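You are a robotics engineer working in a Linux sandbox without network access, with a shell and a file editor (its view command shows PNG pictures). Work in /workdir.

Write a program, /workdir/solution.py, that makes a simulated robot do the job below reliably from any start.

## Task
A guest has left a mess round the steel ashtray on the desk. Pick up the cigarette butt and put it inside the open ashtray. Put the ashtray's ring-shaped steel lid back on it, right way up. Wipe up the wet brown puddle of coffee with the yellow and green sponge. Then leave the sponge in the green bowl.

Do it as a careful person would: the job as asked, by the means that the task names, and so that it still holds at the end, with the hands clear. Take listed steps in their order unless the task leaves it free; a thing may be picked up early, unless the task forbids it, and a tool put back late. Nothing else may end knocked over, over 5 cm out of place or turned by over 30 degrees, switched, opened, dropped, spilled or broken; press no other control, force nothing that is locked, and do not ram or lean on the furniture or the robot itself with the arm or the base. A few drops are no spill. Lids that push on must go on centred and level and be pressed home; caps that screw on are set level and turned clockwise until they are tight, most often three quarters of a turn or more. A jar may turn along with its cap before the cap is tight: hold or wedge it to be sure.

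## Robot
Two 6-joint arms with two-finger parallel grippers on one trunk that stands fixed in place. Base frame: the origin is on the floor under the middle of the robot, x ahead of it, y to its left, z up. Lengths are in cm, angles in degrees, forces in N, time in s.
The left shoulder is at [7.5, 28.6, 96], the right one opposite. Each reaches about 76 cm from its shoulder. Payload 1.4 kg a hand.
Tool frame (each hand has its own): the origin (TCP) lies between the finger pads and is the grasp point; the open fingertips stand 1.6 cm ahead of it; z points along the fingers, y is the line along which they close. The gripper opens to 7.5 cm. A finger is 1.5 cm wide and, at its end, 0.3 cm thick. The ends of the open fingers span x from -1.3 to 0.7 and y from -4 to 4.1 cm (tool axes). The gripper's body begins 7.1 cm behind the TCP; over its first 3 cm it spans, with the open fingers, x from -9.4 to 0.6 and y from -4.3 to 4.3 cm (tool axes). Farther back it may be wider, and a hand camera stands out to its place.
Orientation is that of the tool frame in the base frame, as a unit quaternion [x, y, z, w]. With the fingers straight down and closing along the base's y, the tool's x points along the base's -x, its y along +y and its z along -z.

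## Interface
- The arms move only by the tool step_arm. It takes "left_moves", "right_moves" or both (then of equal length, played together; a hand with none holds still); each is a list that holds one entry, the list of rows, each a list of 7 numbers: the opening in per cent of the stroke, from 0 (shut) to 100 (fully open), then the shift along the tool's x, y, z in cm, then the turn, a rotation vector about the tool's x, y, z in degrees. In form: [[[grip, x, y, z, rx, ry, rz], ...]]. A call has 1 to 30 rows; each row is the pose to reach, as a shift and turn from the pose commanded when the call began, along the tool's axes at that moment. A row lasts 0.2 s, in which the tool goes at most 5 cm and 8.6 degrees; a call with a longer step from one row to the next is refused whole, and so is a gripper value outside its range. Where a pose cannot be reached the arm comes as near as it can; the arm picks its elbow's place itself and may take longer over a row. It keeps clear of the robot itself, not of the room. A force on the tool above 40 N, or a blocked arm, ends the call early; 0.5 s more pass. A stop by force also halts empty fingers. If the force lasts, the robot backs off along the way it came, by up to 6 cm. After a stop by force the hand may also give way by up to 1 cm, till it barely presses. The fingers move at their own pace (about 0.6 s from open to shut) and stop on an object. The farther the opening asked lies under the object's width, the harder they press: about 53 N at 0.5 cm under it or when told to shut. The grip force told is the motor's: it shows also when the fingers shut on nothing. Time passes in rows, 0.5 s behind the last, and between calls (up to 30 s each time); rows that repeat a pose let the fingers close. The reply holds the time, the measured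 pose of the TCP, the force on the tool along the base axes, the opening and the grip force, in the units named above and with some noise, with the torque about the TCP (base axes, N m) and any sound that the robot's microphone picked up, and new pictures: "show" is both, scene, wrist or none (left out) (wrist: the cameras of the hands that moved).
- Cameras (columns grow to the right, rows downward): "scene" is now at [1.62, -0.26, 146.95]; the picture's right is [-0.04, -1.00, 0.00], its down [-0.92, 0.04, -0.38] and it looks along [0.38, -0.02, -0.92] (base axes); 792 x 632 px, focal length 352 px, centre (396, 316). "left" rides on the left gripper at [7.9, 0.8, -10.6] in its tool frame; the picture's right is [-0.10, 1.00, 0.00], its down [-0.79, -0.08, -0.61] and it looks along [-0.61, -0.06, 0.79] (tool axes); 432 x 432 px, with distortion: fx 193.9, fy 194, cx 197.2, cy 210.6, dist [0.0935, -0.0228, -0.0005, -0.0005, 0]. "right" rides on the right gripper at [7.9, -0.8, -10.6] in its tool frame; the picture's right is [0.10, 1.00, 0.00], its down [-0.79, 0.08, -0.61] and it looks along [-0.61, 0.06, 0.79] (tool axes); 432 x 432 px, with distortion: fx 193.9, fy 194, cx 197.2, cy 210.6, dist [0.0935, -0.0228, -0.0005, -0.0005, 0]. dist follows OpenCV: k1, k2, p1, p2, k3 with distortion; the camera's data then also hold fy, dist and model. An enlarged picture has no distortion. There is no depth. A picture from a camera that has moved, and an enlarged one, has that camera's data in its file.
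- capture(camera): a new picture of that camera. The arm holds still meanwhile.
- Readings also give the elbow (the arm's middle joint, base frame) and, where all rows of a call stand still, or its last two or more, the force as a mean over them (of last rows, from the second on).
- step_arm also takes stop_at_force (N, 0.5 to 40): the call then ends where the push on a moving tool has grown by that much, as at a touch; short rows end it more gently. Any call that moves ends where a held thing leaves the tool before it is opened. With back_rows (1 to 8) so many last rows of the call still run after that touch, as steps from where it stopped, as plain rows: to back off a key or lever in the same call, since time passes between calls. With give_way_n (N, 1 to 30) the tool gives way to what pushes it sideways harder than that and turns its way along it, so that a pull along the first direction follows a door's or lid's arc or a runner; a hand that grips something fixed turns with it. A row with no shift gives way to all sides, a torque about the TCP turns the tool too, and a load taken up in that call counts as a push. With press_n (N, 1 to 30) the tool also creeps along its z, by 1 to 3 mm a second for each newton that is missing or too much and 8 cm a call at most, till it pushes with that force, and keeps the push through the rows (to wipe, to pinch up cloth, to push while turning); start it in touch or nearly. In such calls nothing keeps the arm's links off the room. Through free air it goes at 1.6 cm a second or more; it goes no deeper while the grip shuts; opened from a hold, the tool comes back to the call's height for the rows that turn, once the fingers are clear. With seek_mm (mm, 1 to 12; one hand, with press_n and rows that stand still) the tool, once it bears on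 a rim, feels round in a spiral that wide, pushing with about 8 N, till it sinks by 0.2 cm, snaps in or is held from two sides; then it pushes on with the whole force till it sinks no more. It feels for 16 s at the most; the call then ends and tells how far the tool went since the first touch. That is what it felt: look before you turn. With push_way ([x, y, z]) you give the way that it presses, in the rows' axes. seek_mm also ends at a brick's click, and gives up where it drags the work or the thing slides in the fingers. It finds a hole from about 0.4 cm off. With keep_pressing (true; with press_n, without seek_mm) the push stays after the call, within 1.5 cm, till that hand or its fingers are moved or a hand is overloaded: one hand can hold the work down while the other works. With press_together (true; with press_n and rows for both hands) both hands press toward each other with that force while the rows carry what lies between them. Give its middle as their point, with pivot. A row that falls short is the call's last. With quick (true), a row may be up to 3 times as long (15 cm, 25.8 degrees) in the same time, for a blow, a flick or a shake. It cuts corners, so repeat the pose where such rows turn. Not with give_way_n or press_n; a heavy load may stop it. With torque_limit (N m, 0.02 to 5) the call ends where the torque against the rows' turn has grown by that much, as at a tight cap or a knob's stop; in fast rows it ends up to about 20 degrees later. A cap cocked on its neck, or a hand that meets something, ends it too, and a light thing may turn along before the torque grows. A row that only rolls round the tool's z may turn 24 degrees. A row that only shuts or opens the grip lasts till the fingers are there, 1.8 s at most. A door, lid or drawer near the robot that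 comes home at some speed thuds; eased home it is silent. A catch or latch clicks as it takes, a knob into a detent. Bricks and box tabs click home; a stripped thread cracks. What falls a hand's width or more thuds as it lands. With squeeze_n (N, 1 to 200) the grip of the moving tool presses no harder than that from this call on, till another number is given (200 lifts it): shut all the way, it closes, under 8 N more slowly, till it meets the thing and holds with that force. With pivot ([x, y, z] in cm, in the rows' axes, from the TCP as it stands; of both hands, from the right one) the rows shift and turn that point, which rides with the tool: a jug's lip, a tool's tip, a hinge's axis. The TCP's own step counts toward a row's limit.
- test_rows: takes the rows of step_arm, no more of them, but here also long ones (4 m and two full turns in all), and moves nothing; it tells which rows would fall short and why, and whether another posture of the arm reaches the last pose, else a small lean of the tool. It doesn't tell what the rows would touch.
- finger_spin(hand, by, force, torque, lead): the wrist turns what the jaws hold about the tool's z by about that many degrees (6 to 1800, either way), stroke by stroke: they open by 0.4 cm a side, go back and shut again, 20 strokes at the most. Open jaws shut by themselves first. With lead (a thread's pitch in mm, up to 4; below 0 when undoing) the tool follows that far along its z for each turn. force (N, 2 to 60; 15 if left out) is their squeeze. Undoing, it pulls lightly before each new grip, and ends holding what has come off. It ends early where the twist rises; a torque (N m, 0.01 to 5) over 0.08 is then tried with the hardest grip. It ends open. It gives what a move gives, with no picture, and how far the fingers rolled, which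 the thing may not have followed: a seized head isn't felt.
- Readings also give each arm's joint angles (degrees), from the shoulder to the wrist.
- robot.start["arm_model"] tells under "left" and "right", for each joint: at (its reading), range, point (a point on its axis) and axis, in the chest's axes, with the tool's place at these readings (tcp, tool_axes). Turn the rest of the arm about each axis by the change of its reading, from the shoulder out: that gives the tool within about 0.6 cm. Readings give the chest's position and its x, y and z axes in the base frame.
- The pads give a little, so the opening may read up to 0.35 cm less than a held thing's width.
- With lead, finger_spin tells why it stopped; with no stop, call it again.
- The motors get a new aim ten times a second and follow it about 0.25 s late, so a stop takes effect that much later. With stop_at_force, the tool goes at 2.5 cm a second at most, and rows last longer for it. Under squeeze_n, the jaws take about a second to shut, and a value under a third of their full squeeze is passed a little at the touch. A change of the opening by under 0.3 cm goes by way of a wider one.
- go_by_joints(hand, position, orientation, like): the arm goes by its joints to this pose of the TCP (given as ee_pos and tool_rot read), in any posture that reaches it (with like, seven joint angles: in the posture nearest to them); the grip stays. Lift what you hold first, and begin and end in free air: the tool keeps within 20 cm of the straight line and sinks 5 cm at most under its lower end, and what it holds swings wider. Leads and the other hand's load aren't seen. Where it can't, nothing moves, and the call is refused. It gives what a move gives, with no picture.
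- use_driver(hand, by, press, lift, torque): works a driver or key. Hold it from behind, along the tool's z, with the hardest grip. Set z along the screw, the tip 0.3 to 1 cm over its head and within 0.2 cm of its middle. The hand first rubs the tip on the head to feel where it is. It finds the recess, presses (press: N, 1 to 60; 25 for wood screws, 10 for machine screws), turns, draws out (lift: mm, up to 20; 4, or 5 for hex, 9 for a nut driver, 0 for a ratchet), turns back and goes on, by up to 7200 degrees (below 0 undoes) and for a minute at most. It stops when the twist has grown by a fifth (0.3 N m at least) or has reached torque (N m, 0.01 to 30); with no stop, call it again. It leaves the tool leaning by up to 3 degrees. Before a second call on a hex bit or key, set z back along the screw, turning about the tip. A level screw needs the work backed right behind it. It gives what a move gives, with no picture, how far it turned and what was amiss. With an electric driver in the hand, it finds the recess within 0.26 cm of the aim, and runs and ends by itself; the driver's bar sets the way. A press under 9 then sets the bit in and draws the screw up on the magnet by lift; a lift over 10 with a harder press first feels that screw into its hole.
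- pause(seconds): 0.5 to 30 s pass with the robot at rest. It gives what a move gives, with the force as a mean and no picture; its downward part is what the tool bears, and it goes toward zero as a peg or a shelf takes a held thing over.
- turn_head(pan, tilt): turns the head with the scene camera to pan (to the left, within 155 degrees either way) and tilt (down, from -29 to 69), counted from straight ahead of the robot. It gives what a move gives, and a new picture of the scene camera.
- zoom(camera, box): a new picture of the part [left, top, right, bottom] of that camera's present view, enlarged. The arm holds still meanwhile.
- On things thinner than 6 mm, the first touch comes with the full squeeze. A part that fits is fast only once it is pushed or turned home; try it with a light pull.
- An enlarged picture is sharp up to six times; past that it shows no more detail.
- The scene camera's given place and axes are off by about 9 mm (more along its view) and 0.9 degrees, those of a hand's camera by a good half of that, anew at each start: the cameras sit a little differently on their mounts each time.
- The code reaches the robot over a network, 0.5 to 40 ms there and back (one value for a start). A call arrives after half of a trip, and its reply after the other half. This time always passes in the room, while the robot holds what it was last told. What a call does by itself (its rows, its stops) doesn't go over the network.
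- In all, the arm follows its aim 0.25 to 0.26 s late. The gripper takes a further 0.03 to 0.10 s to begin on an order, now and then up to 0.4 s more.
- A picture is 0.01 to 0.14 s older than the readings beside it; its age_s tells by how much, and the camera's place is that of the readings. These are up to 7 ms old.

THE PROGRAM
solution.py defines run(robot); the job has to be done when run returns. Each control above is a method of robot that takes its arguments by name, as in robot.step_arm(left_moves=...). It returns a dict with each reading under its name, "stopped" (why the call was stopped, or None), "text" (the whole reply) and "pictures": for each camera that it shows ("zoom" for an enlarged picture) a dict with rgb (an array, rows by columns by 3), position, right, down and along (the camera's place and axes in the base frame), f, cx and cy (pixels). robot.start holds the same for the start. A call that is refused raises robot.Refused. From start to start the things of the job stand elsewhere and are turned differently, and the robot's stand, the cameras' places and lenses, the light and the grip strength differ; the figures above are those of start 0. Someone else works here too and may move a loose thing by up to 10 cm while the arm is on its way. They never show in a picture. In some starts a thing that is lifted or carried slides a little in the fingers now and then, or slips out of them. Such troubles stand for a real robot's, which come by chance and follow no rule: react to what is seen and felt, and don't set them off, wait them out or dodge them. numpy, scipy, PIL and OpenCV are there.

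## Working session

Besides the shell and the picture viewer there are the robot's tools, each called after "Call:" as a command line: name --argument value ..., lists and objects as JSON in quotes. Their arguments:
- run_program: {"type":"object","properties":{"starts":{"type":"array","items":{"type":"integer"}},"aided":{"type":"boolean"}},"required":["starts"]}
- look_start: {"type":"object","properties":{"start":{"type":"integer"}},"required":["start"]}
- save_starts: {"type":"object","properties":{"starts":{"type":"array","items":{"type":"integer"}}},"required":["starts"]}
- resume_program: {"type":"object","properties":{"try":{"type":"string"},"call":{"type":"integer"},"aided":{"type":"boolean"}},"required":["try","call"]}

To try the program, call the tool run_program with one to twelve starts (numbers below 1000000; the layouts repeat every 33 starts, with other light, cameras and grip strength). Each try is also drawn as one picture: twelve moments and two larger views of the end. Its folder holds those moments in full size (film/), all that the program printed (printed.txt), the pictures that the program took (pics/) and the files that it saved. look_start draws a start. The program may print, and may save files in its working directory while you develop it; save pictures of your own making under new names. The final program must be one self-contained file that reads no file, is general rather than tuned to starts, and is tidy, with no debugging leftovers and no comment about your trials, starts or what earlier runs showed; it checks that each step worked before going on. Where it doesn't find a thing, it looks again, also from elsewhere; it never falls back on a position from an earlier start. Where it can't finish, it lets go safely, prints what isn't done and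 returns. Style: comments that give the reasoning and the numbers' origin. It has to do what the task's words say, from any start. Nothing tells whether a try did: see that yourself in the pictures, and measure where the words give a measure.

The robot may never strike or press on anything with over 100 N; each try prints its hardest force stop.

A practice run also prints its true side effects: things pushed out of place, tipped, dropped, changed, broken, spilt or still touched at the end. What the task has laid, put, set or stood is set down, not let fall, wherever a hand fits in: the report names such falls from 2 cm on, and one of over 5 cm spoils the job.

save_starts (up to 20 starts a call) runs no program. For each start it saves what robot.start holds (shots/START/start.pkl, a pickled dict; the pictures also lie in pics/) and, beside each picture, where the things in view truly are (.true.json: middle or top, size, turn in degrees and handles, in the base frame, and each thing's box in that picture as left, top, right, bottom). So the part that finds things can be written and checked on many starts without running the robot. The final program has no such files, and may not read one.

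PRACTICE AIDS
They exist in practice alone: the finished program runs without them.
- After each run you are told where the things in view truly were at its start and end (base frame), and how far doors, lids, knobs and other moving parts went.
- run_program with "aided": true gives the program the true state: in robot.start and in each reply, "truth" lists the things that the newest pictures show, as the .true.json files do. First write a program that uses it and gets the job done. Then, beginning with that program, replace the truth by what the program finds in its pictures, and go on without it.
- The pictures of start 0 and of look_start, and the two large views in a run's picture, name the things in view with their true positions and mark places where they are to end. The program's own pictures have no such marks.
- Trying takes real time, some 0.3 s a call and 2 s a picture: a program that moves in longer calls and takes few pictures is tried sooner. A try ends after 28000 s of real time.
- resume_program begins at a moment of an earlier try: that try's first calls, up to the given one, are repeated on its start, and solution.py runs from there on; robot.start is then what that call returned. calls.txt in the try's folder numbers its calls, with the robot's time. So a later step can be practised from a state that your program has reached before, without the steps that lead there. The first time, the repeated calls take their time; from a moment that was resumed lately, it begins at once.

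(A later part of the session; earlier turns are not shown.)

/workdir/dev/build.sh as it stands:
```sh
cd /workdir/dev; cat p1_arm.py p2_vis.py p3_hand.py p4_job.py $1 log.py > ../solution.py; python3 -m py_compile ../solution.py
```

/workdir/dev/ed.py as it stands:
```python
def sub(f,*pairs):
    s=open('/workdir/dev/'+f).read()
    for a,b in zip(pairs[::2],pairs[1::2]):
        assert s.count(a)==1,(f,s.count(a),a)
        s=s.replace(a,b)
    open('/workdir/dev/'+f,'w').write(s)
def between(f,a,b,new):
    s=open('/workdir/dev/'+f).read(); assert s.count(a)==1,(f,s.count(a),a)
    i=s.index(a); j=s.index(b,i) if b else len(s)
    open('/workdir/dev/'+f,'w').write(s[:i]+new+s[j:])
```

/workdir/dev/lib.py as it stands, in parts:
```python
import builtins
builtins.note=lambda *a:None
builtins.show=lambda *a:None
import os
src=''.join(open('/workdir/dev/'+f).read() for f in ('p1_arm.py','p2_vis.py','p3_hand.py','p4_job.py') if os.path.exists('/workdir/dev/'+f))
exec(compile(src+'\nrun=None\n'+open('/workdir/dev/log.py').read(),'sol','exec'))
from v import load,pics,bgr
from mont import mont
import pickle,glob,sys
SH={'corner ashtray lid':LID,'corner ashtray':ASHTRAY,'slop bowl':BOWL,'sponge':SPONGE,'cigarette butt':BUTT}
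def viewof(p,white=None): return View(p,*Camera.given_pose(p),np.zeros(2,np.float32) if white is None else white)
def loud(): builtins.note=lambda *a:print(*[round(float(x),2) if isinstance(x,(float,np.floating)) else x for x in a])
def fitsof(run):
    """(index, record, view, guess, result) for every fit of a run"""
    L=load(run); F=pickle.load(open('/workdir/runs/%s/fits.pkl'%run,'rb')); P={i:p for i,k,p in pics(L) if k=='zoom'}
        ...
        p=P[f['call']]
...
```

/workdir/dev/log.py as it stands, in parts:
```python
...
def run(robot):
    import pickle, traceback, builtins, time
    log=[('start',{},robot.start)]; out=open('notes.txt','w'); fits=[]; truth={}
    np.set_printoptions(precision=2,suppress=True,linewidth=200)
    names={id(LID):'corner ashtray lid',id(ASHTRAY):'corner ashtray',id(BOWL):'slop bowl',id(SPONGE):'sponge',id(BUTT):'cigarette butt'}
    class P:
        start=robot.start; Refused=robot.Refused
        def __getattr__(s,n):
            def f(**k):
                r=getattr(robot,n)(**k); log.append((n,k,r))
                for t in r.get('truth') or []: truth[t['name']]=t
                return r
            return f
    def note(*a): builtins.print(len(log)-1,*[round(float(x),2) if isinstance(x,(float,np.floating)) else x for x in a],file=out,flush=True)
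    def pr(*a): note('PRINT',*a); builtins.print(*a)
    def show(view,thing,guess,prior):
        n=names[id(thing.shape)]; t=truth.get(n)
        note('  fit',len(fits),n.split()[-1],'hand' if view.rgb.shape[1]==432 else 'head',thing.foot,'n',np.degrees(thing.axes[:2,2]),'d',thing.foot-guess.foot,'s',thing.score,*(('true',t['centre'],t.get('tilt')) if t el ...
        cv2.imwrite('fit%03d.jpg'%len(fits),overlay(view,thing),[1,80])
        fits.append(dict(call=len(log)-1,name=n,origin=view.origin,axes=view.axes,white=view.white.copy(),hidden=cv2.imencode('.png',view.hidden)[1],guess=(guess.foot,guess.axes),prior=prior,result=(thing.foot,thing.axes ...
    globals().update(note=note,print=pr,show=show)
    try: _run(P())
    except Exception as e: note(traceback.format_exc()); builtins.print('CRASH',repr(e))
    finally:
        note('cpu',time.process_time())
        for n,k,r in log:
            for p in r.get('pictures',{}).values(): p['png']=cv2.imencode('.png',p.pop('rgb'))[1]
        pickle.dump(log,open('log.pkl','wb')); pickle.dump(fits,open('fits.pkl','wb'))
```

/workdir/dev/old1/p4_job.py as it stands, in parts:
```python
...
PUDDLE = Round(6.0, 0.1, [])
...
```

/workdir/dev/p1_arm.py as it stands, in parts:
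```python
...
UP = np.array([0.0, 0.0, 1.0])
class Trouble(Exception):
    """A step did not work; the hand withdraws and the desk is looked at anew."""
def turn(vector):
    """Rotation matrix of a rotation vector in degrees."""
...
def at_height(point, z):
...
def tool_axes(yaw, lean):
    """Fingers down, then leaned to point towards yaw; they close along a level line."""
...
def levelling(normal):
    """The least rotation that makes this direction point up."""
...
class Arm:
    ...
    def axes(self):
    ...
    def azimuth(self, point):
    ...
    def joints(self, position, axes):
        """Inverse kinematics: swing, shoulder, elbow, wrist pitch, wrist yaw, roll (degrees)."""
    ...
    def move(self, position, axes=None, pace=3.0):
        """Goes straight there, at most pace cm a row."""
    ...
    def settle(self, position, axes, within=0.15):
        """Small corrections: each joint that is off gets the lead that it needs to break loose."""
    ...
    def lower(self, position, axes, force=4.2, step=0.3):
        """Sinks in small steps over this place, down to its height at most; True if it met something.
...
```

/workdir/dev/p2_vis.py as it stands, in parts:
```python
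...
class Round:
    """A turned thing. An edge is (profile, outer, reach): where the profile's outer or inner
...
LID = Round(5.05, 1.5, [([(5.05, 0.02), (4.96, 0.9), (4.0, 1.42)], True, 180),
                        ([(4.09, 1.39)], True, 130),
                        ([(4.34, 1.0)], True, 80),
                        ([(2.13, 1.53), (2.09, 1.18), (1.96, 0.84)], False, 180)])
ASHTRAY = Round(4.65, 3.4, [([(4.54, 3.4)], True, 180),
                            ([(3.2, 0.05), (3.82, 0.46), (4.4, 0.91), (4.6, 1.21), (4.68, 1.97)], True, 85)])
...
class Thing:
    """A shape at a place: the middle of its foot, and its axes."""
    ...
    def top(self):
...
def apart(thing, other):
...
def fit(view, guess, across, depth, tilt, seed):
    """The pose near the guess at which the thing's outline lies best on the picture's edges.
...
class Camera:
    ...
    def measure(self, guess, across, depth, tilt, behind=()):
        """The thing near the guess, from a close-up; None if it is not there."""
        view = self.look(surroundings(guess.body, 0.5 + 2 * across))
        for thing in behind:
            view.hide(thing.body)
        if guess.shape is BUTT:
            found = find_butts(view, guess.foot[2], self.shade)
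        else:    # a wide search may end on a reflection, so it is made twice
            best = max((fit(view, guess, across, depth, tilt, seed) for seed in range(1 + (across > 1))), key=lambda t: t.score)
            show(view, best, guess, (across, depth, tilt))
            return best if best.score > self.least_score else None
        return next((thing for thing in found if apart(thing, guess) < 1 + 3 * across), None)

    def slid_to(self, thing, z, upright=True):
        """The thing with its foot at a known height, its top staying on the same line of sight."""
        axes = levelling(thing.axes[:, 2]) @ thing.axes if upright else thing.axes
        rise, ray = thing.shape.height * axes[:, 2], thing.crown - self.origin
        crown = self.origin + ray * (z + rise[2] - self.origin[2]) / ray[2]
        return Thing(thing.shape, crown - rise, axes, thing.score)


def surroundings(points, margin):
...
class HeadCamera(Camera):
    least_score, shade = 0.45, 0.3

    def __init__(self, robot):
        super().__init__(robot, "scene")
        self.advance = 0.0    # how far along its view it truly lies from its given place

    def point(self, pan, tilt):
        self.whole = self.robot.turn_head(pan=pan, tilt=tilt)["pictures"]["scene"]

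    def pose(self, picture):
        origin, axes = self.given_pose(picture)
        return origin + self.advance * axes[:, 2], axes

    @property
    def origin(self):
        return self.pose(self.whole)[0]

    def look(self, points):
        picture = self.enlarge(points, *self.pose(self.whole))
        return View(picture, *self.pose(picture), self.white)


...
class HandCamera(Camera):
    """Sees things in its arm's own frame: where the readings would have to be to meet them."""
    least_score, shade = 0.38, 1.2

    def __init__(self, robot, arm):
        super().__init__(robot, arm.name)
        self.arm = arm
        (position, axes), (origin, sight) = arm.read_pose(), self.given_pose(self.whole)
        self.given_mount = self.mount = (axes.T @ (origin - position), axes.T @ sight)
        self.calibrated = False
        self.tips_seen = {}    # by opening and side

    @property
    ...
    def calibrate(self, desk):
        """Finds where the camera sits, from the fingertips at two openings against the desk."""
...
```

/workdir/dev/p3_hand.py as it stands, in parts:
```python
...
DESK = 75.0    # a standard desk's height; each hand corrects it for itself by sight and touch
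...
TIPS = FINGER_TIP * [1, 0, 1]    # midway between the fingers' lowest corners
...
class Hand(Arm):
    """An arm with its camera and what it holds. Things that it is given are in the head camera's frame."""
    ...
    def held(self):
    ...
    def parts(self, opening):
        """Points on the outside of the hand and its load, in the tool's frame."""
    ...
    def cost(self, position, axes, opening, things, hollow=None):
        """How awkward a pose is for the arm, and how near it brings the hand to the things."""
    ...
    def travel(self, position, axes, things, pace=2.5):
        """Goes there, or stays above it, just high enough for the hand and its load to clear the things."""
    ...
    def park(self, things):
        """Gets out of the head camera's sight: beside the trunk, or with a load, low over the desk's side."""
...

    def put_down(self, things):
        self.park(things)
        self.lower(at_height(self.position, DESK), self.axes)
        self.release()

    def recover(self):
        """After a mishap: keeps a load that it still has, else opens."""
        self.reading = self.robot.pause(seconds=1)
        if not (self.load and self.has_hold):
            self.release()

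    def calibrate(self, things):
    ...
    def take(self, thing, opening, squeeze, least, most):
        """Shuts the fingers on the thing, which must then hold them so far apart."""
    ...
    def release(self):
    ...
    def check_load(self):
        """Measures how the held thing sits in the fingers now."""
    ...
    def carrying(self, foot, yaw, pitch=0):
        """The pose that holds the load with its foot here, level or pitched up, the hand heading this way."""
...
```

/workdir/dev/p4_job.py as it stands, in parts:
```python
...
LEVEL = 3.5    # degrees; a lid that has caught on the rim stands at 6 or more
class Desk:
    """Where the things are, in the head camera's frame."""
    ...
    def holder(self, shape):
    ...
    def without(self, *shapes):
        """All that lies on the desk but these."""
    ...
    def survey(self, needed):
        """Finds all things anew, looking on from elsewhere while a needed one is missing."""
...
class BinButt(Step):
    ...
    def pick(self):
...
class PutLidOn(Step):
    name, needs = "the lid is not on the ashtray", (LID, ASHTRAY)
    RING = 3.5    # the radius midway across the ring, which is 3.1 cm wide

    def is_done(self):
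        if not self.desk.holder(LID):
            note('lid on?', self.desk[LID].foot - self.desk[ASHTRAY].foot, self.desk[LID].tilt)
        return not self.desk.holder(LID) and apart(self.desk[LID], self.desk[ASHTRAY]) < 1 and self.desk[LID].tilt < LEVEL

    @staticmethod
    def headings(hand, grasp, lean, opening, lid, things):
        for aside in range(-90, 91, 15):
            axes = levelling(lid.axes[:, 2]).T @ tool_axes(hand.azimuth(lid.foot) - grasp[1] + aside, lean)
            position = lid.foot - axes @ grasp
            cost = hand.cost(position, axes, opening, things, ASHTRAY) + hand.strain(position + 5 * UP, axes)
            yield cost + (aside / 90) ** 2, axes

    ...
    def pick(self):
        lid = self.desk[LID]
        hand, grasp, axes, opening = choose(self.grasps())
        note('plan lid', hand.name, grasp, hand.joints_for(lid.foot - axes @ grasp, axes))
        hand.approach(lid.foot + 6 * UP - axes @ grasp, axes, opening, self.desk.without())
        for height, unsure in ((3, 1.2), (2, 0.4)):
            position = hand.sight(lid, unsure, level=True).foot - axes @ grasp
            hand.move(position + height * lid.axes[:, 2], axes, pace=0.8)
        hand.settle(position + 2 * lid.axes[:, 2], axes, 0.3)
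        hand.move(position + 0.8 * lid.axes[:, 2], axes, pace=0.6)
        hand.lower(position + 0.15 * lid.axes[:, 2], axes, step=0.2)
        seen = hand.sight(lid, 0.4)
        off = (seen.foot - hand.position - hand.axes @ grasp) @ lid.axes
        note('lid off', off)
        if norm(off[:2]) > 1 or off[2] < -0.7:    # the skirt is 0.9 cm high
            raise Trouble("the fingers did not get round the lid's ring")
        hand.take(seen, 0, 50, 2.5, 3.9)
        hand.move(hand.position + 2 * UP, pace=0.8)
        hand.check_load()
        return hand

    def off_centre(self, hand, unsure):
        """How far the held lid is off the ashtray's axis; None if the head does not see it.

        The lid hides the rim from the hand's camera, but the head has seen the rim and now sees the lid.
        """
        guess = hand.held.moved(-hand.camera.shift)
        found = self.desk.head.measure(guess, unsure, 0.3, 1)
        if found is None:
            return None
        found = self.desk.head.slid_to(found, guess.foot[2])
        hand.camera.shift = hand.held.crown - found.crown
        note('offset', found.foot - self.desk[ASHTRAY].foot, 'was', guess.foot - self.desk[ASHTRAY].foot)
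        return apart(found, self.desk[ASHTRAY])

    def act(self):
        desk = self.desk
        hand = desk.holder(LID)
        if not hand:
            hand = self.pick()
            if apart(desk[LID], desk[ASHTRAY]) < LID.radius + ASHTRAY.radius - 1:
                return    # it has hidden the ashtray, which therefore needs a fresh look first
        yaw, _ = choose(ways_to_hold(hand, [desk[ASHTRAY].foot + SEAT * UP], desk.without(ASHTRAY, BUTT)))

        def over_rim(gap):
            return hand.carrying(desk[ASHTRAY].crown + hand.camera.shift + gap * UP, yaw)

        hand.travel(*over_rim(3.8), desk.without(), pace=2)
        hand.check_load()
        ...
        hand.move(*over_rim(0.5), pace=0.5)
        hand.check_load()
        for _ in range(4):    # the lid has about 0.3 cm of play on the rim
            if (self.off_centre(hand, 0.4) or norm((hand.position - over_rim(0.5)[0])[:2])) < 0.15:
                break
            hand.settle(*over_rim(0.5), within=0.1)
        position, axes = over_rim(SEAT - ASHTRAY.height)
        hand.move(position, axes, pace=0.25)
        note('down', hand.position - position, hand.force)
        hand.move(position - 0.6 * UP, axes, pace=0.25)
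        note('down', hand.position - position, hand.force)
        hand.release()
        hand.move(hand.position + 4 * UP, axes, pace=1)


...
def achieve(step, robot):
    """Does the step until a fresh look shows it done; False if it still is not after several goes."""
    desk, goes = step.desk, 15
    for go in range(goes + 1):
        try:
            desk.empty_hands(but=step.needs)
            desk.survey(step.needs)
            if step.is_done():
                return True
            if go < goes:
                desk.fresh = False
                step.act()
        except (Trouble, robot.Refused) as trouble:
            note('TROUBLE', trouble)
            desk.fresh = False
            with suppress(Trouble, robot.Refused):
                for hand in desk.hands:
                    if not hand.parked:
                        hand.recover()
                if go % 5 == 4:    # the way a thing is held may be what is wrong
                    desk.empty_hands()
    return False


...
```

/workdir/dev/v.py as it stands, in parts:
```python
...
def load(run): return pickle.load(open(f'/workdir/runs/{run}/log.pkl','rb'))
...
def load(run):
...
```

View /workdir/start0/pics/000_scene.png

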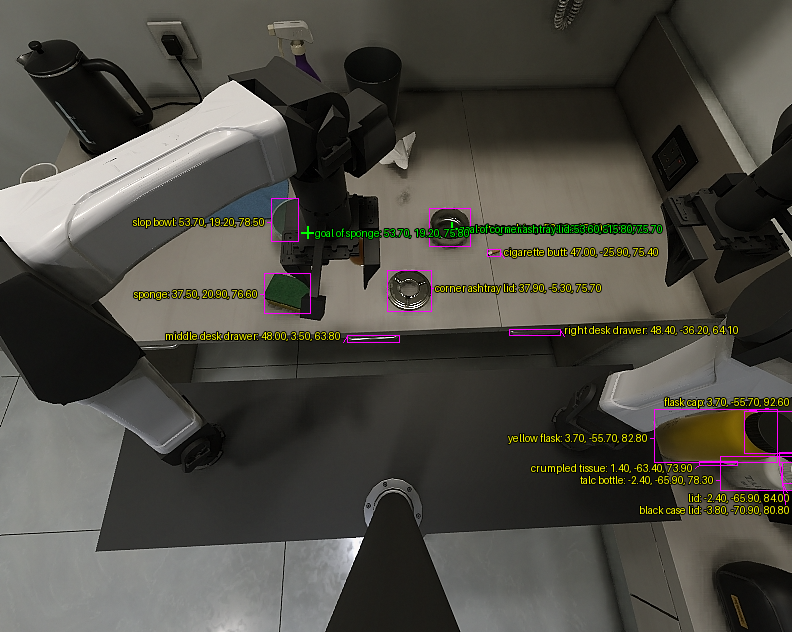

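```bash
cd /workdir; python3 - <<'EOF'
import json,glob
for s in range(20):
    f=glob.glob('shots/%d/pics/*scene.true.json'%s)
    if not f: continue
    d=json.load(open(f[0]))
    d=d if isinstance(d,list) else d.get('things',d)
    print(s,' | '.join('%s %s'%(t['name'].split()[-1],[round(x) for x in (t.get('centre') or t.get('top') or [0,0])[:2]]) for t in d))
EOF
```

```text
0 butt [47, -26] | ashtray [54, -16] | lid [38, -5] | sponge [38, 21] | bowl [54, 19] | cap [4, -56] | flask [4, -56] | lid [-2, -66] | tissue [1, -63] | bottle [-2, -66] | lid [-4, -71] | drawer [48, 4] | drawer [48, -36]
1 butt [36, -20] | ashtray [48, -20] | lid [35, -6] | sponge [34, 13] | bowl [61, 19] | drawer [48, -2]
2 butt [47, -13] | ashtray [53, -24] | lid [34, -6] | sponge [33, 12] | bowl [54, 18] | cap [4, -61] | flask [4, -61] | tissue [1, -68] | bottle [-2, -71] | drawer [48, -41] | drawer [48, -2]
3 butt [49, -22] | ashtray [66, -21] | lid [42, -13] | sponge [39, 15] | bowl [52, 14] | flask [9, -71] | tissue [6, -78]
4 butt [50, -6] | ashtray [60, 0] | lid [37, 8] | sponge [40, 34] | bowl [58, 24] | flask [4, -51] | drawer [48, -31] | drawer [48, 8]
5 butt [50, -18] | ashtray [60, -12] | lid [41, -4] | sponge [40, 24] | bowl [70, 13] | flask [9, -61]
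6 butt [42, -31] | ashtray [52, -20] | lid [35, -6] | sponge [36, 9] | bowl [43, 31] | flask [4, -56] | drawer [48, 4]
7 butt [37, -21] | ashtray [58, -12] | lid [42, -2] | sponge [40, 29] | bowl [68, 32]
8 butt [47, -26] | ashtray [58, -17] | lid [41, -10] | sponge [40, 17] | bowl [58, 24] | flask [9, -61]
9 butt [41, -28] | ashtray [63, -12] | lid [44, 5] | sponge [42, 27] | bowl [68, 28] | cap [14, -56] | flask [14, -56] | lid [8, -66] | tissue [11, -63] | bottle [8, -66] | lid [6, -71] | case [6, -71]
10 butt [53, -21] | ashtray [55, -12] | lid [34, 1] | sponge [50, 17] | bowl [66, 22] | flask [4, -56] | drawer [48, 4] | drawer [48, -36]
11 butt [41, -18] | ashtray [53, -12] | lid [40, 11] | sponge [42, 33] | bowl [67, 28]
12 butt [39, -37] | ashtray [59, -16] | lid [40, -7] | sponge [37, 20] | bowl [55, 25]
13 butt [49, -24] | ashtray [60, -6] | lid [35, -2] | sponge [42, 27] | bowl [57, 31] | flask [4, -56] | drawer [48, 4] | drawer [48, -36]
14 butt [45, -19] | ashtray [58, -11] | lid [41, -6] | sponge [40, 19] | bowl [61, 24] | cap [4, -56] | flask [4, -56] | tissue [1, -63] | bottle [-2, -66] | drawer [48, 4] | drawer [48, -36]
15 butt [33, -37] | ashtray [52, -12] | lid [36, 1] | sponge [36, 12] | bowl [60, 17] | drawer [48, -2]
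16 butt [39, -25] | ashtray [54, -15] | lid [39, -8] | sponge [44, 29] | bowl [63, 18]
17 butt [43, -28] | ashtray [49, -18] | lid [38, 2] | sponge [40, 23] | bowl [68, 21] | flask [9, -61] | tissue [6, -68]
18 butt [42, -31] | ashtray [55, -19] | lid [39, -16] | sponge [38, 17] | bowl [63, 18]
19 butt [34, -17] | ashtray [56, -10] | lid [36, -4] | sponge [39, 20] | bowl [63, 25] | drawer [48, 8]
```

```bash
cd /workdir/dev; cat > b16.py <<'EOF'
from lib import *
np.set_printoptions(precision=0,suppress=True,linewidth=200)
s=pickle.load(open('/workdir/shots/0/start.pkl','rb'))
class R: start=s
H=[Hand(R,n) for n in ('left','right')]
for M in ([38,0,95],[42,0,92],[46,0,92]):
  M=np.array(M,float); print('M',M)
  h=H[1]
  for lean in (20,35):
    for side in (-1,1):
      for yaw in range(-180,180,30):
        tip=turn([-90*h.side,0,0]); axes=tip@tool_axes(yaw,lean); g=TIPS+[0,3.5*side,0]
        p=M-axes@g; j=h.joints(p,axes)
        if 39<j[2]<160 and abs(j[3])<84 and abs(j[4])<80 and abs(j[5])<112: print('  ',lean,side,yaw,j,'pinch',p-M,'low',(p+h.parts(5)@axes.T).min(0))
EOF
python3 b16.py
```

```text
M [38.  0. 95.]
   20 -1 -30 [ 19.  21. 134. -49.  52. 106.] pinch [ 2. -2.  3.] low [ 26. -14.  90.]
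   20 -1 0 [ 20.  23. 141. -74.  50.  90.] pinch [-0. -2.  4.] low [ 24. -14.  93.]
   20 1 -30 [ 21.  31. 144. -69.  50. 106.] pinch [-2. -2. -3.] low [ 23. -14.  84.]
   35 -1 -30 [ 24.   9. 141. -40.  33. 104.] pinch [ 1. -2.  3.] low [ 25. -15.  92.]
   35 -1 0 [ 26.  17. 150. -78.  29.  90.] pinch [-1. -2.  4.] low [ 22. -15.  93.]
   35 1 -30 [ 27.  19. 152. -61.  31. 105.] pinch [-2. -2. -3.] low [ 21. -15.  86.]
M [42.  0. 92.]
   20 -1 -30 [ 17.  32. 125. -51.  54. 105.] pinch [ 2. -2.  3.] low [ 30. -14.  87.]
   20 -1 0 [ 18.  34. 131. -76.  52.  90.] pinch [-0. -2.  4.] low [ 28. -14.  90.]
   20 1 -30 [ 19.  41. 134. -69.  53. 105.] pinch [-2. -2. -3.] low [ 27. -14.  81.]
   35 -1 -30 [ 21.  22. 133. -44.  36. 103.] pinch [ 1. -2.  3.] low [ 29. -15.  89.]
   35 -1 0 [ 23.  30. 142. -82.  32.  90.] pinch [-1. -2.  4.] low [ 26. -15.  90.]
   35 1 -30 [ 23.  31. 143. -64.  34. 104.] pinch [-2. -2. -3.] low [ 25. -15.  83.]
M [46.  0. 92.]
   20 -1 -30 [ 16.  37. 115. -45.  56. 104.] pinch [ 2. -2.  3.] low [ 34. -14.  87.]
   20 -1 0 [ 16.  39. 121. -70.  54.  90.] pinch [-0. -2.  4.] low [ 32. -14.  90.]
   20 1 -30 [ 17.  45. 124. -61.  54. 104.] pinch [-2. -2. -3.] low [ 31. -14.  81.]
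   20 1 0 [ 16.  53. 119. -82.  54.  90.] pinch [-0. -2. -4.] low [ 32. -14.  83.]
   35 -1 -60 [ 17.  31. 107.  -4.  44. 111.] pinch [ 3. -2.  2.] low [ 39. -15.  88.]
   35 -1 -30 [ 19.  27. 124. -40.  38. 102.] pinch [ 1. -2.  3.] low [ 33. -15.  89.]
   35 -1 0 [ 20.  34. 133. -76.  35.  90.] pinch [-1. -2.  4.] low [ 30. -15.  90.]
   35 1 -30 [ 21.  35. 133. -58.  36. 103.] pinch [-2. -2. -3.] low [ 29. -15.  83.]
```

```bash
cd /workdir/dev; python3 - <<'EOF'
from ed import *
sub('p2_vis.py',
'''ASHTRAY = Round(''','''UPTURNED = Round(5.05, 1.5, [([(5.03, 1.48)], True, 180),    # the lid, after it has fallen on its top
                             ([(4.96, 0.6), (4.0, 0.08)], True, 60),
                             ([(2.13, -0.03), (2.09, 0.32), (1.96, 0.66)], False, 180)])
ASHTRAY = Round(''',
'''        else:    # a wide search may end on a reflection, so it is made twice
            best = max((fit(view, guess, across, depth, tilt, seed) for seed in range(1 + (across > 1))), key=lambda t: t.score)
            show(view, best, guess, (across, depth, tilt))
            return best if best.score > self.least_score else None
        return next((thing for thing in found if apart(thing, guess) < 1 + 3 * across), None)
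''','''            return next((thing for thing in found if apart(thing, guess) < 1 + 3 * across), None)
        # A wide search may end on a reflection, so it is made twice.
        best = max((fit(view, guess, across, depth, tilt, seed) for seed in range(1 + (across > 1))), key=lambda t: t.score)
        if guess.shape in self.other_side:
            other = fit(view, Thing(self.other_side[guess.shape], best.foot, best.axes), 0.5, 1, 4, 0)
            note('   side', best.shape is LID, best.score, other.score)
            best = max(best, other, key=lambda t: t.score - 0.06 * (t.shape is UPTURNED))    # fewer edges fit more easily
        show(view, best, guess, (across, depth, tilt))
        return best if best.score > self.least_score else None
''',
'''    least_score, shade = 0.45, 0.3
''','''    least_score, shade = 0.45, 0.3
    other_side = {}    # from so far off, the lid looks much the same either way up
''',
'''    least_score, shade = 0.38, 1.2
''','''    least_score, shade = 0.38, 1.2
    other_side = {LID: UPTURNED, UPTURNED: LID}
''')
sub('p3_hand.py',
'''    def put_down(self, things):
        self.park(things)
        self.lower(at_height(self.position, DESK), self.axes)
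        self.release()
''','''    def put_down(self, things):
        """Sets the load on a free place, if may be near the desk's middle, where either hand reaches it."""
        spots = [np.array([x, y, DESK]) for x in (42, 46, 50) for y in range(-39, 40, 3)]
        position, axes = min((self.carrying(spot, self.azimuth(spot)) for spot in spots),
                             key=lambda pose: self.cost(*pose, self.gape, things) + abs(pose[0][1]) / 30)
        position = position + self.camera.shift
        self.travel(position + 3 * UP, axes, things)
        self.lower(position - 2 * UP, axes)
        self.release()
        self.move(self.position + 4 * UP, pace=1)
''')
sub('p4_job.py',
'''    RING = 3.5    # the radius midway across the ring, which is 3.1 cm wide

    def is_done(self):
        if not self.desk.holder(LID):
            note('lid on?', self.desk[LID].foot - self.desk[ASHTRAY].foot, self.desk[LID].tilt)
        return not self.desk.holder(LID) and apart(self.desk[LID], self.desk[ASHTRAY]) < 1 and self.desk[LID].tilt < LEVEL
''','''    RING = 3.5        # the radius midway across the ring, which is 3.1 cm wide
    placed = False    # whether a hand that saw it right way up has set it on the ashtray

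    def is_done(self):
        note('lid on?', *(self.desk[LID].foot - self.desk[ASHTRAY].foot, self.desk[LID].tilt) if self.placed else ())
        return self.placed and apart(self.desk[LID], self.desk[ASHTRAY]) < 1 and self.desk[LID].tilt < LEVEL
''',
'''        hand.take(seen, 0, 50, 2.5, 3.9)
        hand.move(hand.position + 2 * UP, pace=0.8)
        hand.check_load()
        return hand
''','''        hand.take(seen, 0, 20, 2.5, 3.9)
        hand.move(hand.position + 2 * UP, pace=0.8)
        hand.check_load()
        return hand

    def turn_over(self, giver):
        """Holds an upturned lid up on edge, so that the other hand can pinch the ring's far side from the top."""
        things, (taker,) = self.desk.without(LID), set(self.desk.hands) - {giver}
        giver.park(things)
        taker.calibrate(things)
        # Headings of 30 degrees in the lid's plane keep both wrists within their ranges.
        on_edge, (offset, axes) = turn([-90 * giver.side, 0, 0]), giver.carrying(np.zeros(3), 30 * giver.side)
        giver.travel([45, 0, DESK + 18] + on_edge @ offset, on_edge @ axes, things)
        giver.check_load()
        lid = Thing(LID, giver.held.crown - giver.camera.shift + taker.camera.shift, on_edge.T)
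        grasp = TIPS + [0, self.RING * np.sign(giver.load.foot[1]), 0]

        def before(gap):
            axes = levelling(lid.axes[:, 2]).T @ tool_axes(30 * taker.side, 26)
            return lid.foot + gap * lid.axes[:, 2] - axes @ grasp, axes

        try:
            taker.opening = taker.gape = 5.2
            taker.travel(*before(14), things)
            taker.move(*before(8), pace=1.5)
            for gap, unsure in ((4, 2), (2.2, 0.8), (0.2, 0.4), (0.2, 0.4)):
                lid = taker.camera.measure(lid, unsure, unsure, 1 + 3 * unsure)
                if not (lid and lid.shape is LID):
                    raise Trouble("the other hand does not see the lid's top")
                note('handover', (before(gap)[0] - taker.position) @ lid.axes)
                taker.move(*before(gap), pace=0.6)
                taker.settle(*before(gap), within=0.25)
            taker.take(lid, 0, 20, 2.5, 3.9)
        finally:
            spare = giver if taker.load else taker
            spare.release()
            spare.move(spare.position + [0, 8 * spare.side, 0], pace=1)
            spare.park(things)
        taker.park(things)
        taker.check_load()
        taker.put_down(things)
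''',
'''        hand = desk.holder(LID)
        if not hand:
            hand = self.pick()
''','''        hand, self.placed = desk.holder(LID), False
        if not hand:
            hand = self.pick()
            if hand.load.shape is UPTURNED:
                return self.turn_over(hand)
''',
'''        note('down', hand.position - position, hand.force)
        hand.release()
''','''        note('down', hand.position - position, hand.force)
        self.placed = hand.load.shape is LID
        hand.release()
''')
sub('log.py',"names={id(LID):","names={id(UPTURNED):'corner ashtray lid',id(LID):")
EOF
python3 mk_res.py 021_start50 0.93 51.4,-26.2 PutLidOn; sh build.sh x_res.py
```

```text
(no output)
```

Call:
resume_program --try "021_start50" --call 97 --aided true

```text
start 50: the program ran to its end; ended at 324 s after 125 calls; force stops 0; side effects: sponge was laid on the spill, not wiped over it; picture: runs/022_start50/film.png
truly, at the start (base frame, cm): cigarette butt middle [43.4, -27.7, 75.4], turned 43.0 degrees; corner ashtray middle [49.3, -17.9, 76.7], turned 88.0 degrees; corner ashtray lid middle [37.7, 1.6, 75.7], turned -87.0 degrees; sponge middle [40.1, 22.9, 76.6]; slop bowl middle [68.0, 20.7, 78.9], turned 89.0 degrees
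truly, at the end (base frame, cm): cigarette butt middle [51.9, -26.9, 75.8], turned 5.0 degrees; corner ashtray middle [50.4, -26.9, 76.7], turned 93.0 degrees; corner ashtray lid middle [50.5, -26.9, 78.3], turned 82.0 degrees; sponge middle [40.1, 22.9, 76.6]; slop bowl middle [68.0, 20.7, 78.9], turned 89.0 degrees; yellow flask middle [8.7, -60.7, 82.8], turned -180.0 degrees
truly, parts that move: right desk drawer slides from 0 (shut) to 290 (open) mm: 0 at the start, 0 to 0 on the way, 0 at the end; middle desk drawer slides from 0 (shut) to 290 (open) mm: 0 at the start, 0 to 0 on the way, 0 at the end; socket switch turns from -7 (shut) to 7 (open) degrees: -7 at the start, -7 to -7 on the way, -7 at the end; left desk drawer slides from 0 (shut) to 290 (open) mm: 0 at the start, 0 to 0 on the way, 0 at the end; kettle switch turns from 0 (shut) to 14 (open) degrees: 0 at the start, 0 to 0 on the way, 0 at the end
True
```

```bash
cd /workdir/runs/022_start50; cut -c1-170 notes.txt | grep -v 'lower\|butt?\|tip \|bowl head\|sponge head'
```

```text
8   fit 1 lid head [44.05  6.71 73.67] n [-1.46 -1.37] d [ 0.6   0.01 -1.33] s 0.58 true [42.7, 5.9, 75.7] 180
9   fit 2 lid head [ 53.33 -27.14  73.76] n [-2.51 -0.22] d [ 0.78 -0.59 -1.24] s 0.34 true [42.7, 5.9, 75.7] 180
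10   fit 3 lid head [72.77 20.68 77.27] n [-2.94 -0.2 ] d [-2.18 -0.72  2.27] s 0.14 true [42.7, 5.9, 75.7] 180
11   fit 4 lid head [43.42  6.59 75.49] n [-9.19 -2.09] d [-0.03 -0.11  0.49] s 0.63 true [42.7, 5.9, 75.7] 180
12   fit 5 ashtray head [ 51.38 -26.21  74.85] n [-0.67 -0.14] d [-0.12 -0.01 -0.15] s 0.74 true [50.6, -27.0, 76.7] 0
13 lid on?
13 cost -1.79
13 plan lid right [0.45 3.5  1.6 ] [41.12 56.51 70.09 34.05 -5.17 14.4 ]
18 mount right [-0.15  0.33 -0.35 -0.06  0.16 -0.44] [ 0.01  0.18  0.17 -0.33 -0.08  0.31 -0.07 -0.13]
20    side True 0.59 0.74
20   fit 7 lid hand [43.16  5.62 74.72] n [-0.38  1.97] d [-0.28 -0.96 -0.28] s 0.74 true [42.7, 5.9, 75.7] 180
20 sight [43.1   5.9  74.81] shift [-0.33 -0.68 -0.19] sag [ 1.74 -0.99 -0.  ]
22    side True 0.51 0.68
22   fit 8 lid hand [43.06  5.85 74.79] n [1.33 1.82] d [-0.05 -0.05 -0.03] s 0.68 true [42.7, 5.9, 75.7] 180
22 sight [43.17  6.   74.86] shift [-0.27 -0.57 -0.14] sag [ 2.27 -3.18  0.03]
33    side True 0.43 0.69
33   fit 9 lid hand [43.12  5.91 74.99] n [-0.65 -1.33] d [-0.05 -0.09  0.13] s 0.69 true [42.7, 5.9, 75.7] 180
33 sight [43.12  5.91 74.99] shift [-0.34 -0.7  -0.02] sag [ 2.27 -3.18  0.03]
33 lid off [-0.1   0.01 -0.09]
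34 take 3.12 [44.8   3.05 76.69] [ 0.15 -0.13  3.74]
36    side False 0.75 0.51
36   fit 10 lid hand [43.75  6.22 76.48] n [-0.64 -1.12] d [ 0.74  0.45 -0.01] s 0.75 true [43.3, 6.2, 77.2] 179
36 load [0.07 3.37 1.85] [-0.33 -0.   -0.94] 3.12
44 mount left [ 0.08  0.35 -0.34 -0.02  0.09 -0.03] [ 0.05 -0.33 -0.11 -0.45 -0.24  0.36  0.33  0.43]
47    side False 0.68 0.41
47   fit 11 lid hand [45.17 -0.06 92.91] n [ -0.5  -57.29] d [0.02 0.02 0.02] s 0.68 true [43.9, -1.4, 93.6] 93
47 load [0.07 3.41 1.87] [-0.33 -0.   -0.94] 3.09
50    side True 0.66 0.47
50   fit 12 lid hand [43.84 -1.94 94.2 ] n [ 1.53 57.11] d [-1.65 -1.08  1.26] s 0.66 true [43.9, -1.4, 93.6] 93
50 handover [-1.09 -0.39 -5.07]
52    side True 0.58 0.41
52   fit 13 lid hand [43.83 -2.   94.05] n [-0.02 57.16] d [-0.01 -0.06 -0.15] s 0.58 true [43.9, -1.3, 93.6] 93
52 handover [-0.24  0.12 -1.97]
54    side True 0.55 0.36
54   fit 14 lid hand [43.85 -1.96 94.04] n [ 0.03 57.14] d [ 0.02  0.03 -0.01] s 0.55 true [43.9, -1.3, 93.6] 93
54 handover [ 0.01  0.1  -2.02]
56    side True 0.49 0.29
56   fit 15 lid hand [43.85 -2.02 93.93] n [-0.65 57.14] d [-0.   -0.05 -0.12] s 0.49 true [43.9, -1.3, 93.6] 93
56 handover [-0.11  0.17 -0.12]
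58 take 3.25 [45.2   0.09 96.86] [ 1.7  -0.33 -0.47]
64    side True 0.62 0.36
64   fit 16 lid hand [49.04 44.85 78.03] n [1.22 0.53] d [ 0.18 -0.01  0.08] s 0.62 true [48.8, 44.6, 78.9] 2
64 load [0.31 3.29 1.83] [-0.45 -0.01 -0.89] 3.27
86   fit 18 lid head [51.18  4.09 74.72] n [-0.13 -0.59] d [ 0.03 -0.16 -0.28] s 0.76 true [50.1, 3.3, 75.7] 0
87   fit 19 ashtray head [ 51.42 -26.2   74.71] n [-0.26 -0.76] d [-0.08 -0.   -0.29] s 0.75 true [50.6, -27.0, 76.7] 0
88 lid on?
88 cost -1.65
88 plan lid right [0.45 3.5  1.6 ] [34.3  59.69 66.35 25.14 -2.29 -0.54]
90    side True 0.73 0.47
90   fit 21 lid hand [50.64  3.85 74.81] n [-0.79 -1.51] d [-0.01  0.49 -0.18] s 0.73 true [50.1, 3.3, 75.7] 0
90 sight [50.53  3.64 74.74] shift [-0.46 -0.42 -0.26] sag [ 1.44 -1.7   0.02]
92    side True 0.69 0.41
92   fit 22 lid hand [50.46  3.64 74.77] n [-0.02 -0.13] d [-0.07  0.    0.03] s 0.69 true [50.1, 3.3, 75.7] 0
92 sight [50.46  3.63 74.76] shift [-0.53 -0.43 -0.24] sag [ 1.34 -1.61  0.02]
100    side True 0.57 0.4
100   fit 23 lid hand [50.55  3.53 74.75] n [0.07 0.14] d [ 0.1  -0.1  -0.01] s 0.57 true [50.1, 3.3, 75.7] 0
100 sight [50.55  3.53 74.75] shift [-0.43 -0.53 -0.25] sag [ 1.34 -1.61  0.02]
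100 lid off [-0.06  0.07 -0.11]
101 take 3.3 [52.18  0.49 76.46] [0.17 0.11 2.44]
103    side True 0.55 0.44
103   fit 24 lid hand [50.75  3.48 76.1 ] n [ 1.69 -1.68] d [0.39 0.16 0.03] s 0.55 true [50.2, 3.2, 77.0] 2
103 load [0.28 3.35 1.81] [-0.53 -0.04 -0.84] 3.26
103 cost 0.0
106    side True 0.56 0.42
106   fit 25 lid hand [ 50.45 -26.53  81.59] n [0.4  0.42] d [-0.02  0.02  0.01] s 0.56 true [50.0, -26.6, 82.8] 0
106 load [0.29 3.36 1.79] [-0.53 -0.03 -0.85] 3.26
107   fit 26 lid head [ 51.   -25.92  81.57] n [ 0.38 -0.36] d [ 0.12  0.08 -0.27] s 0.58 true [50.0, -26.6, 82.8] 0
107 offset [-0.39  0.31  6.83] was [-0.33  0.13  6.83]
109   fit 27 ashtray hand [ 50.71 -27.13  74.64] n [1.99 0.73] d [-0.14 -0.29 -0.12] s 0.65 true [50.6, -27.0, 76.7] 0
109 sight [ 50.71 -27.13  74.64] shift [-0.38 -0.94 -0.37] sag [ 1.34 -1.61  0.02]
110   fit 28 ashtray head [ 51.2  -26.12  75.  ] n [ 0.12 -0.15] d [-0.    0.02  0.  ] s 0.59 true [50.6, -27.0, 76.7] 0
111   fit 29 lid head [ 51.08 -26.15  81.57] n [ 0.55 -0.58] d [ 0.05 -0.29 -0.14] s 0.57 true [50.2, -26.9, 82.6] 0
111 offset [-0.21  0.03  6.71] was [-0.18  0.27  6.71]
113    side True 0.57 0.43
113   fit 30 lid hand [ 50.72 -26.8   78.51] n [ 0.64 -0.09] d [ 0.03 -0.   -0.01] s 0.57 true [50.2, -26.9, 79.8] 1
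113 load [0.28 3.36 1.82] [-0.53 -0.04 -0.85] 3.26
114   fit 31 lid head [ 51.26 -26.23  78.54] n [ 0.91 -0.86] d [ 0.21 -0.12 -0.27] s 0.61 true [50.2, -26.9, 79.8] 1
114 offset [-0.12 -0.    3.81] was [-0.16  0.03  3.81]
115 down [-0.07 -0.    0.05] [-0.03  0.07  1.98]
116 down [ 0.1  -0.   -0.18] [-0.78  0.04  3.19]
124   fit 33 lid head [ 52.04 -26.49  76.41] n [-0.58  0.04] d [-1.21  0.76  1.41] s 0.7 true [50.5, -26.9, 78.3] 0
125 lid on? [0.   0.   2.55] 0.0
125 PRINT True
125 cpu 24.7
```

View /workdir/runs/022_start50/film.png

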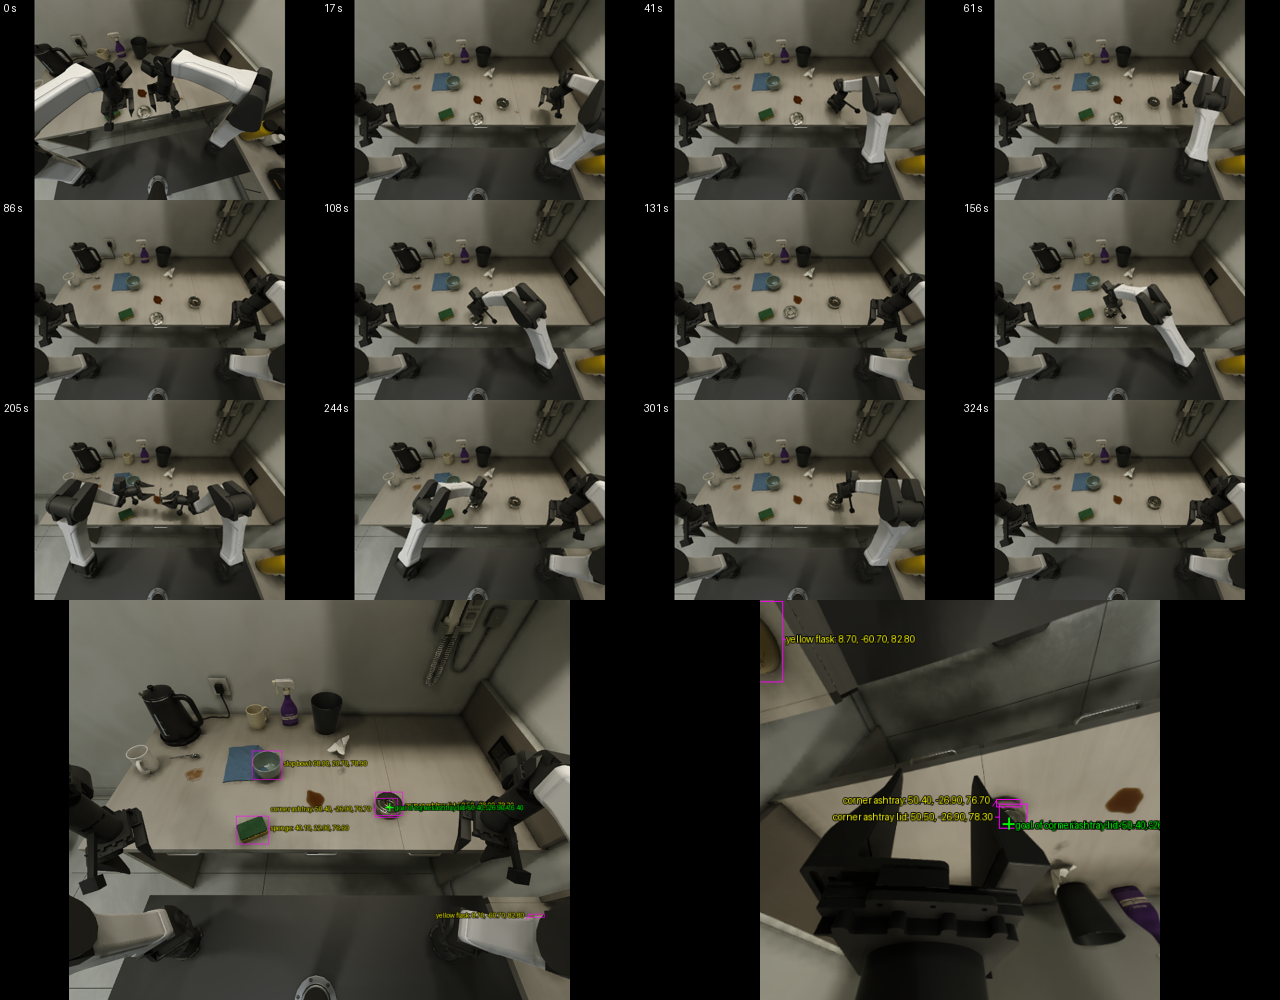

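```bash
cd /workdir/dev; python3 - <<'EOF'
from ed import *
sub('p4_job.py',
'''        things, (taker,) = self.desk.without(LID), set(self.desk.hands) - {giver}
        giver.park(things)
''','''        self.desk.survey([PUDDLE])    # the lid must not be set down in it
        things, (taker,) = self.desk.without(LID), set(self.desk.hands) - {giver}
''',
'''                desk.fresh = False
                step.act()
''','''                desk.fresh = False
                step.act()
                desk.fresh = False
''')
EOF
cat > mk_flip.py <<'EOF'
s=open('p4_job.py').read()
i=s.index('    def turn_over'); j=s.index('    def off_centre')
b=s[i:j].replace('Thing(LID,','Thing(UPTURNED,').replace('lid.shape is LID','lid.shape is UPTURNED')
open('x_flip.py','w').write('\n\nclass Flip(PutLidOn):\n'+b+'''    done = False
    def is_done(self): return self.done
    def act(self):
        h = self.desk.holder(LID) or self.pick()
        if h.load.shape is LID: self.turn_over(h)
        self.done = True

def run(robot):
    desk = Desk(robot)
    print(achieve(Flip(desk), robot))
    print(achieve(PutLidOn(desk), robot))
''')
EOF
python3 mk_flip.py; sh build.sh x_flip.py
```

```text
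(no output)
```

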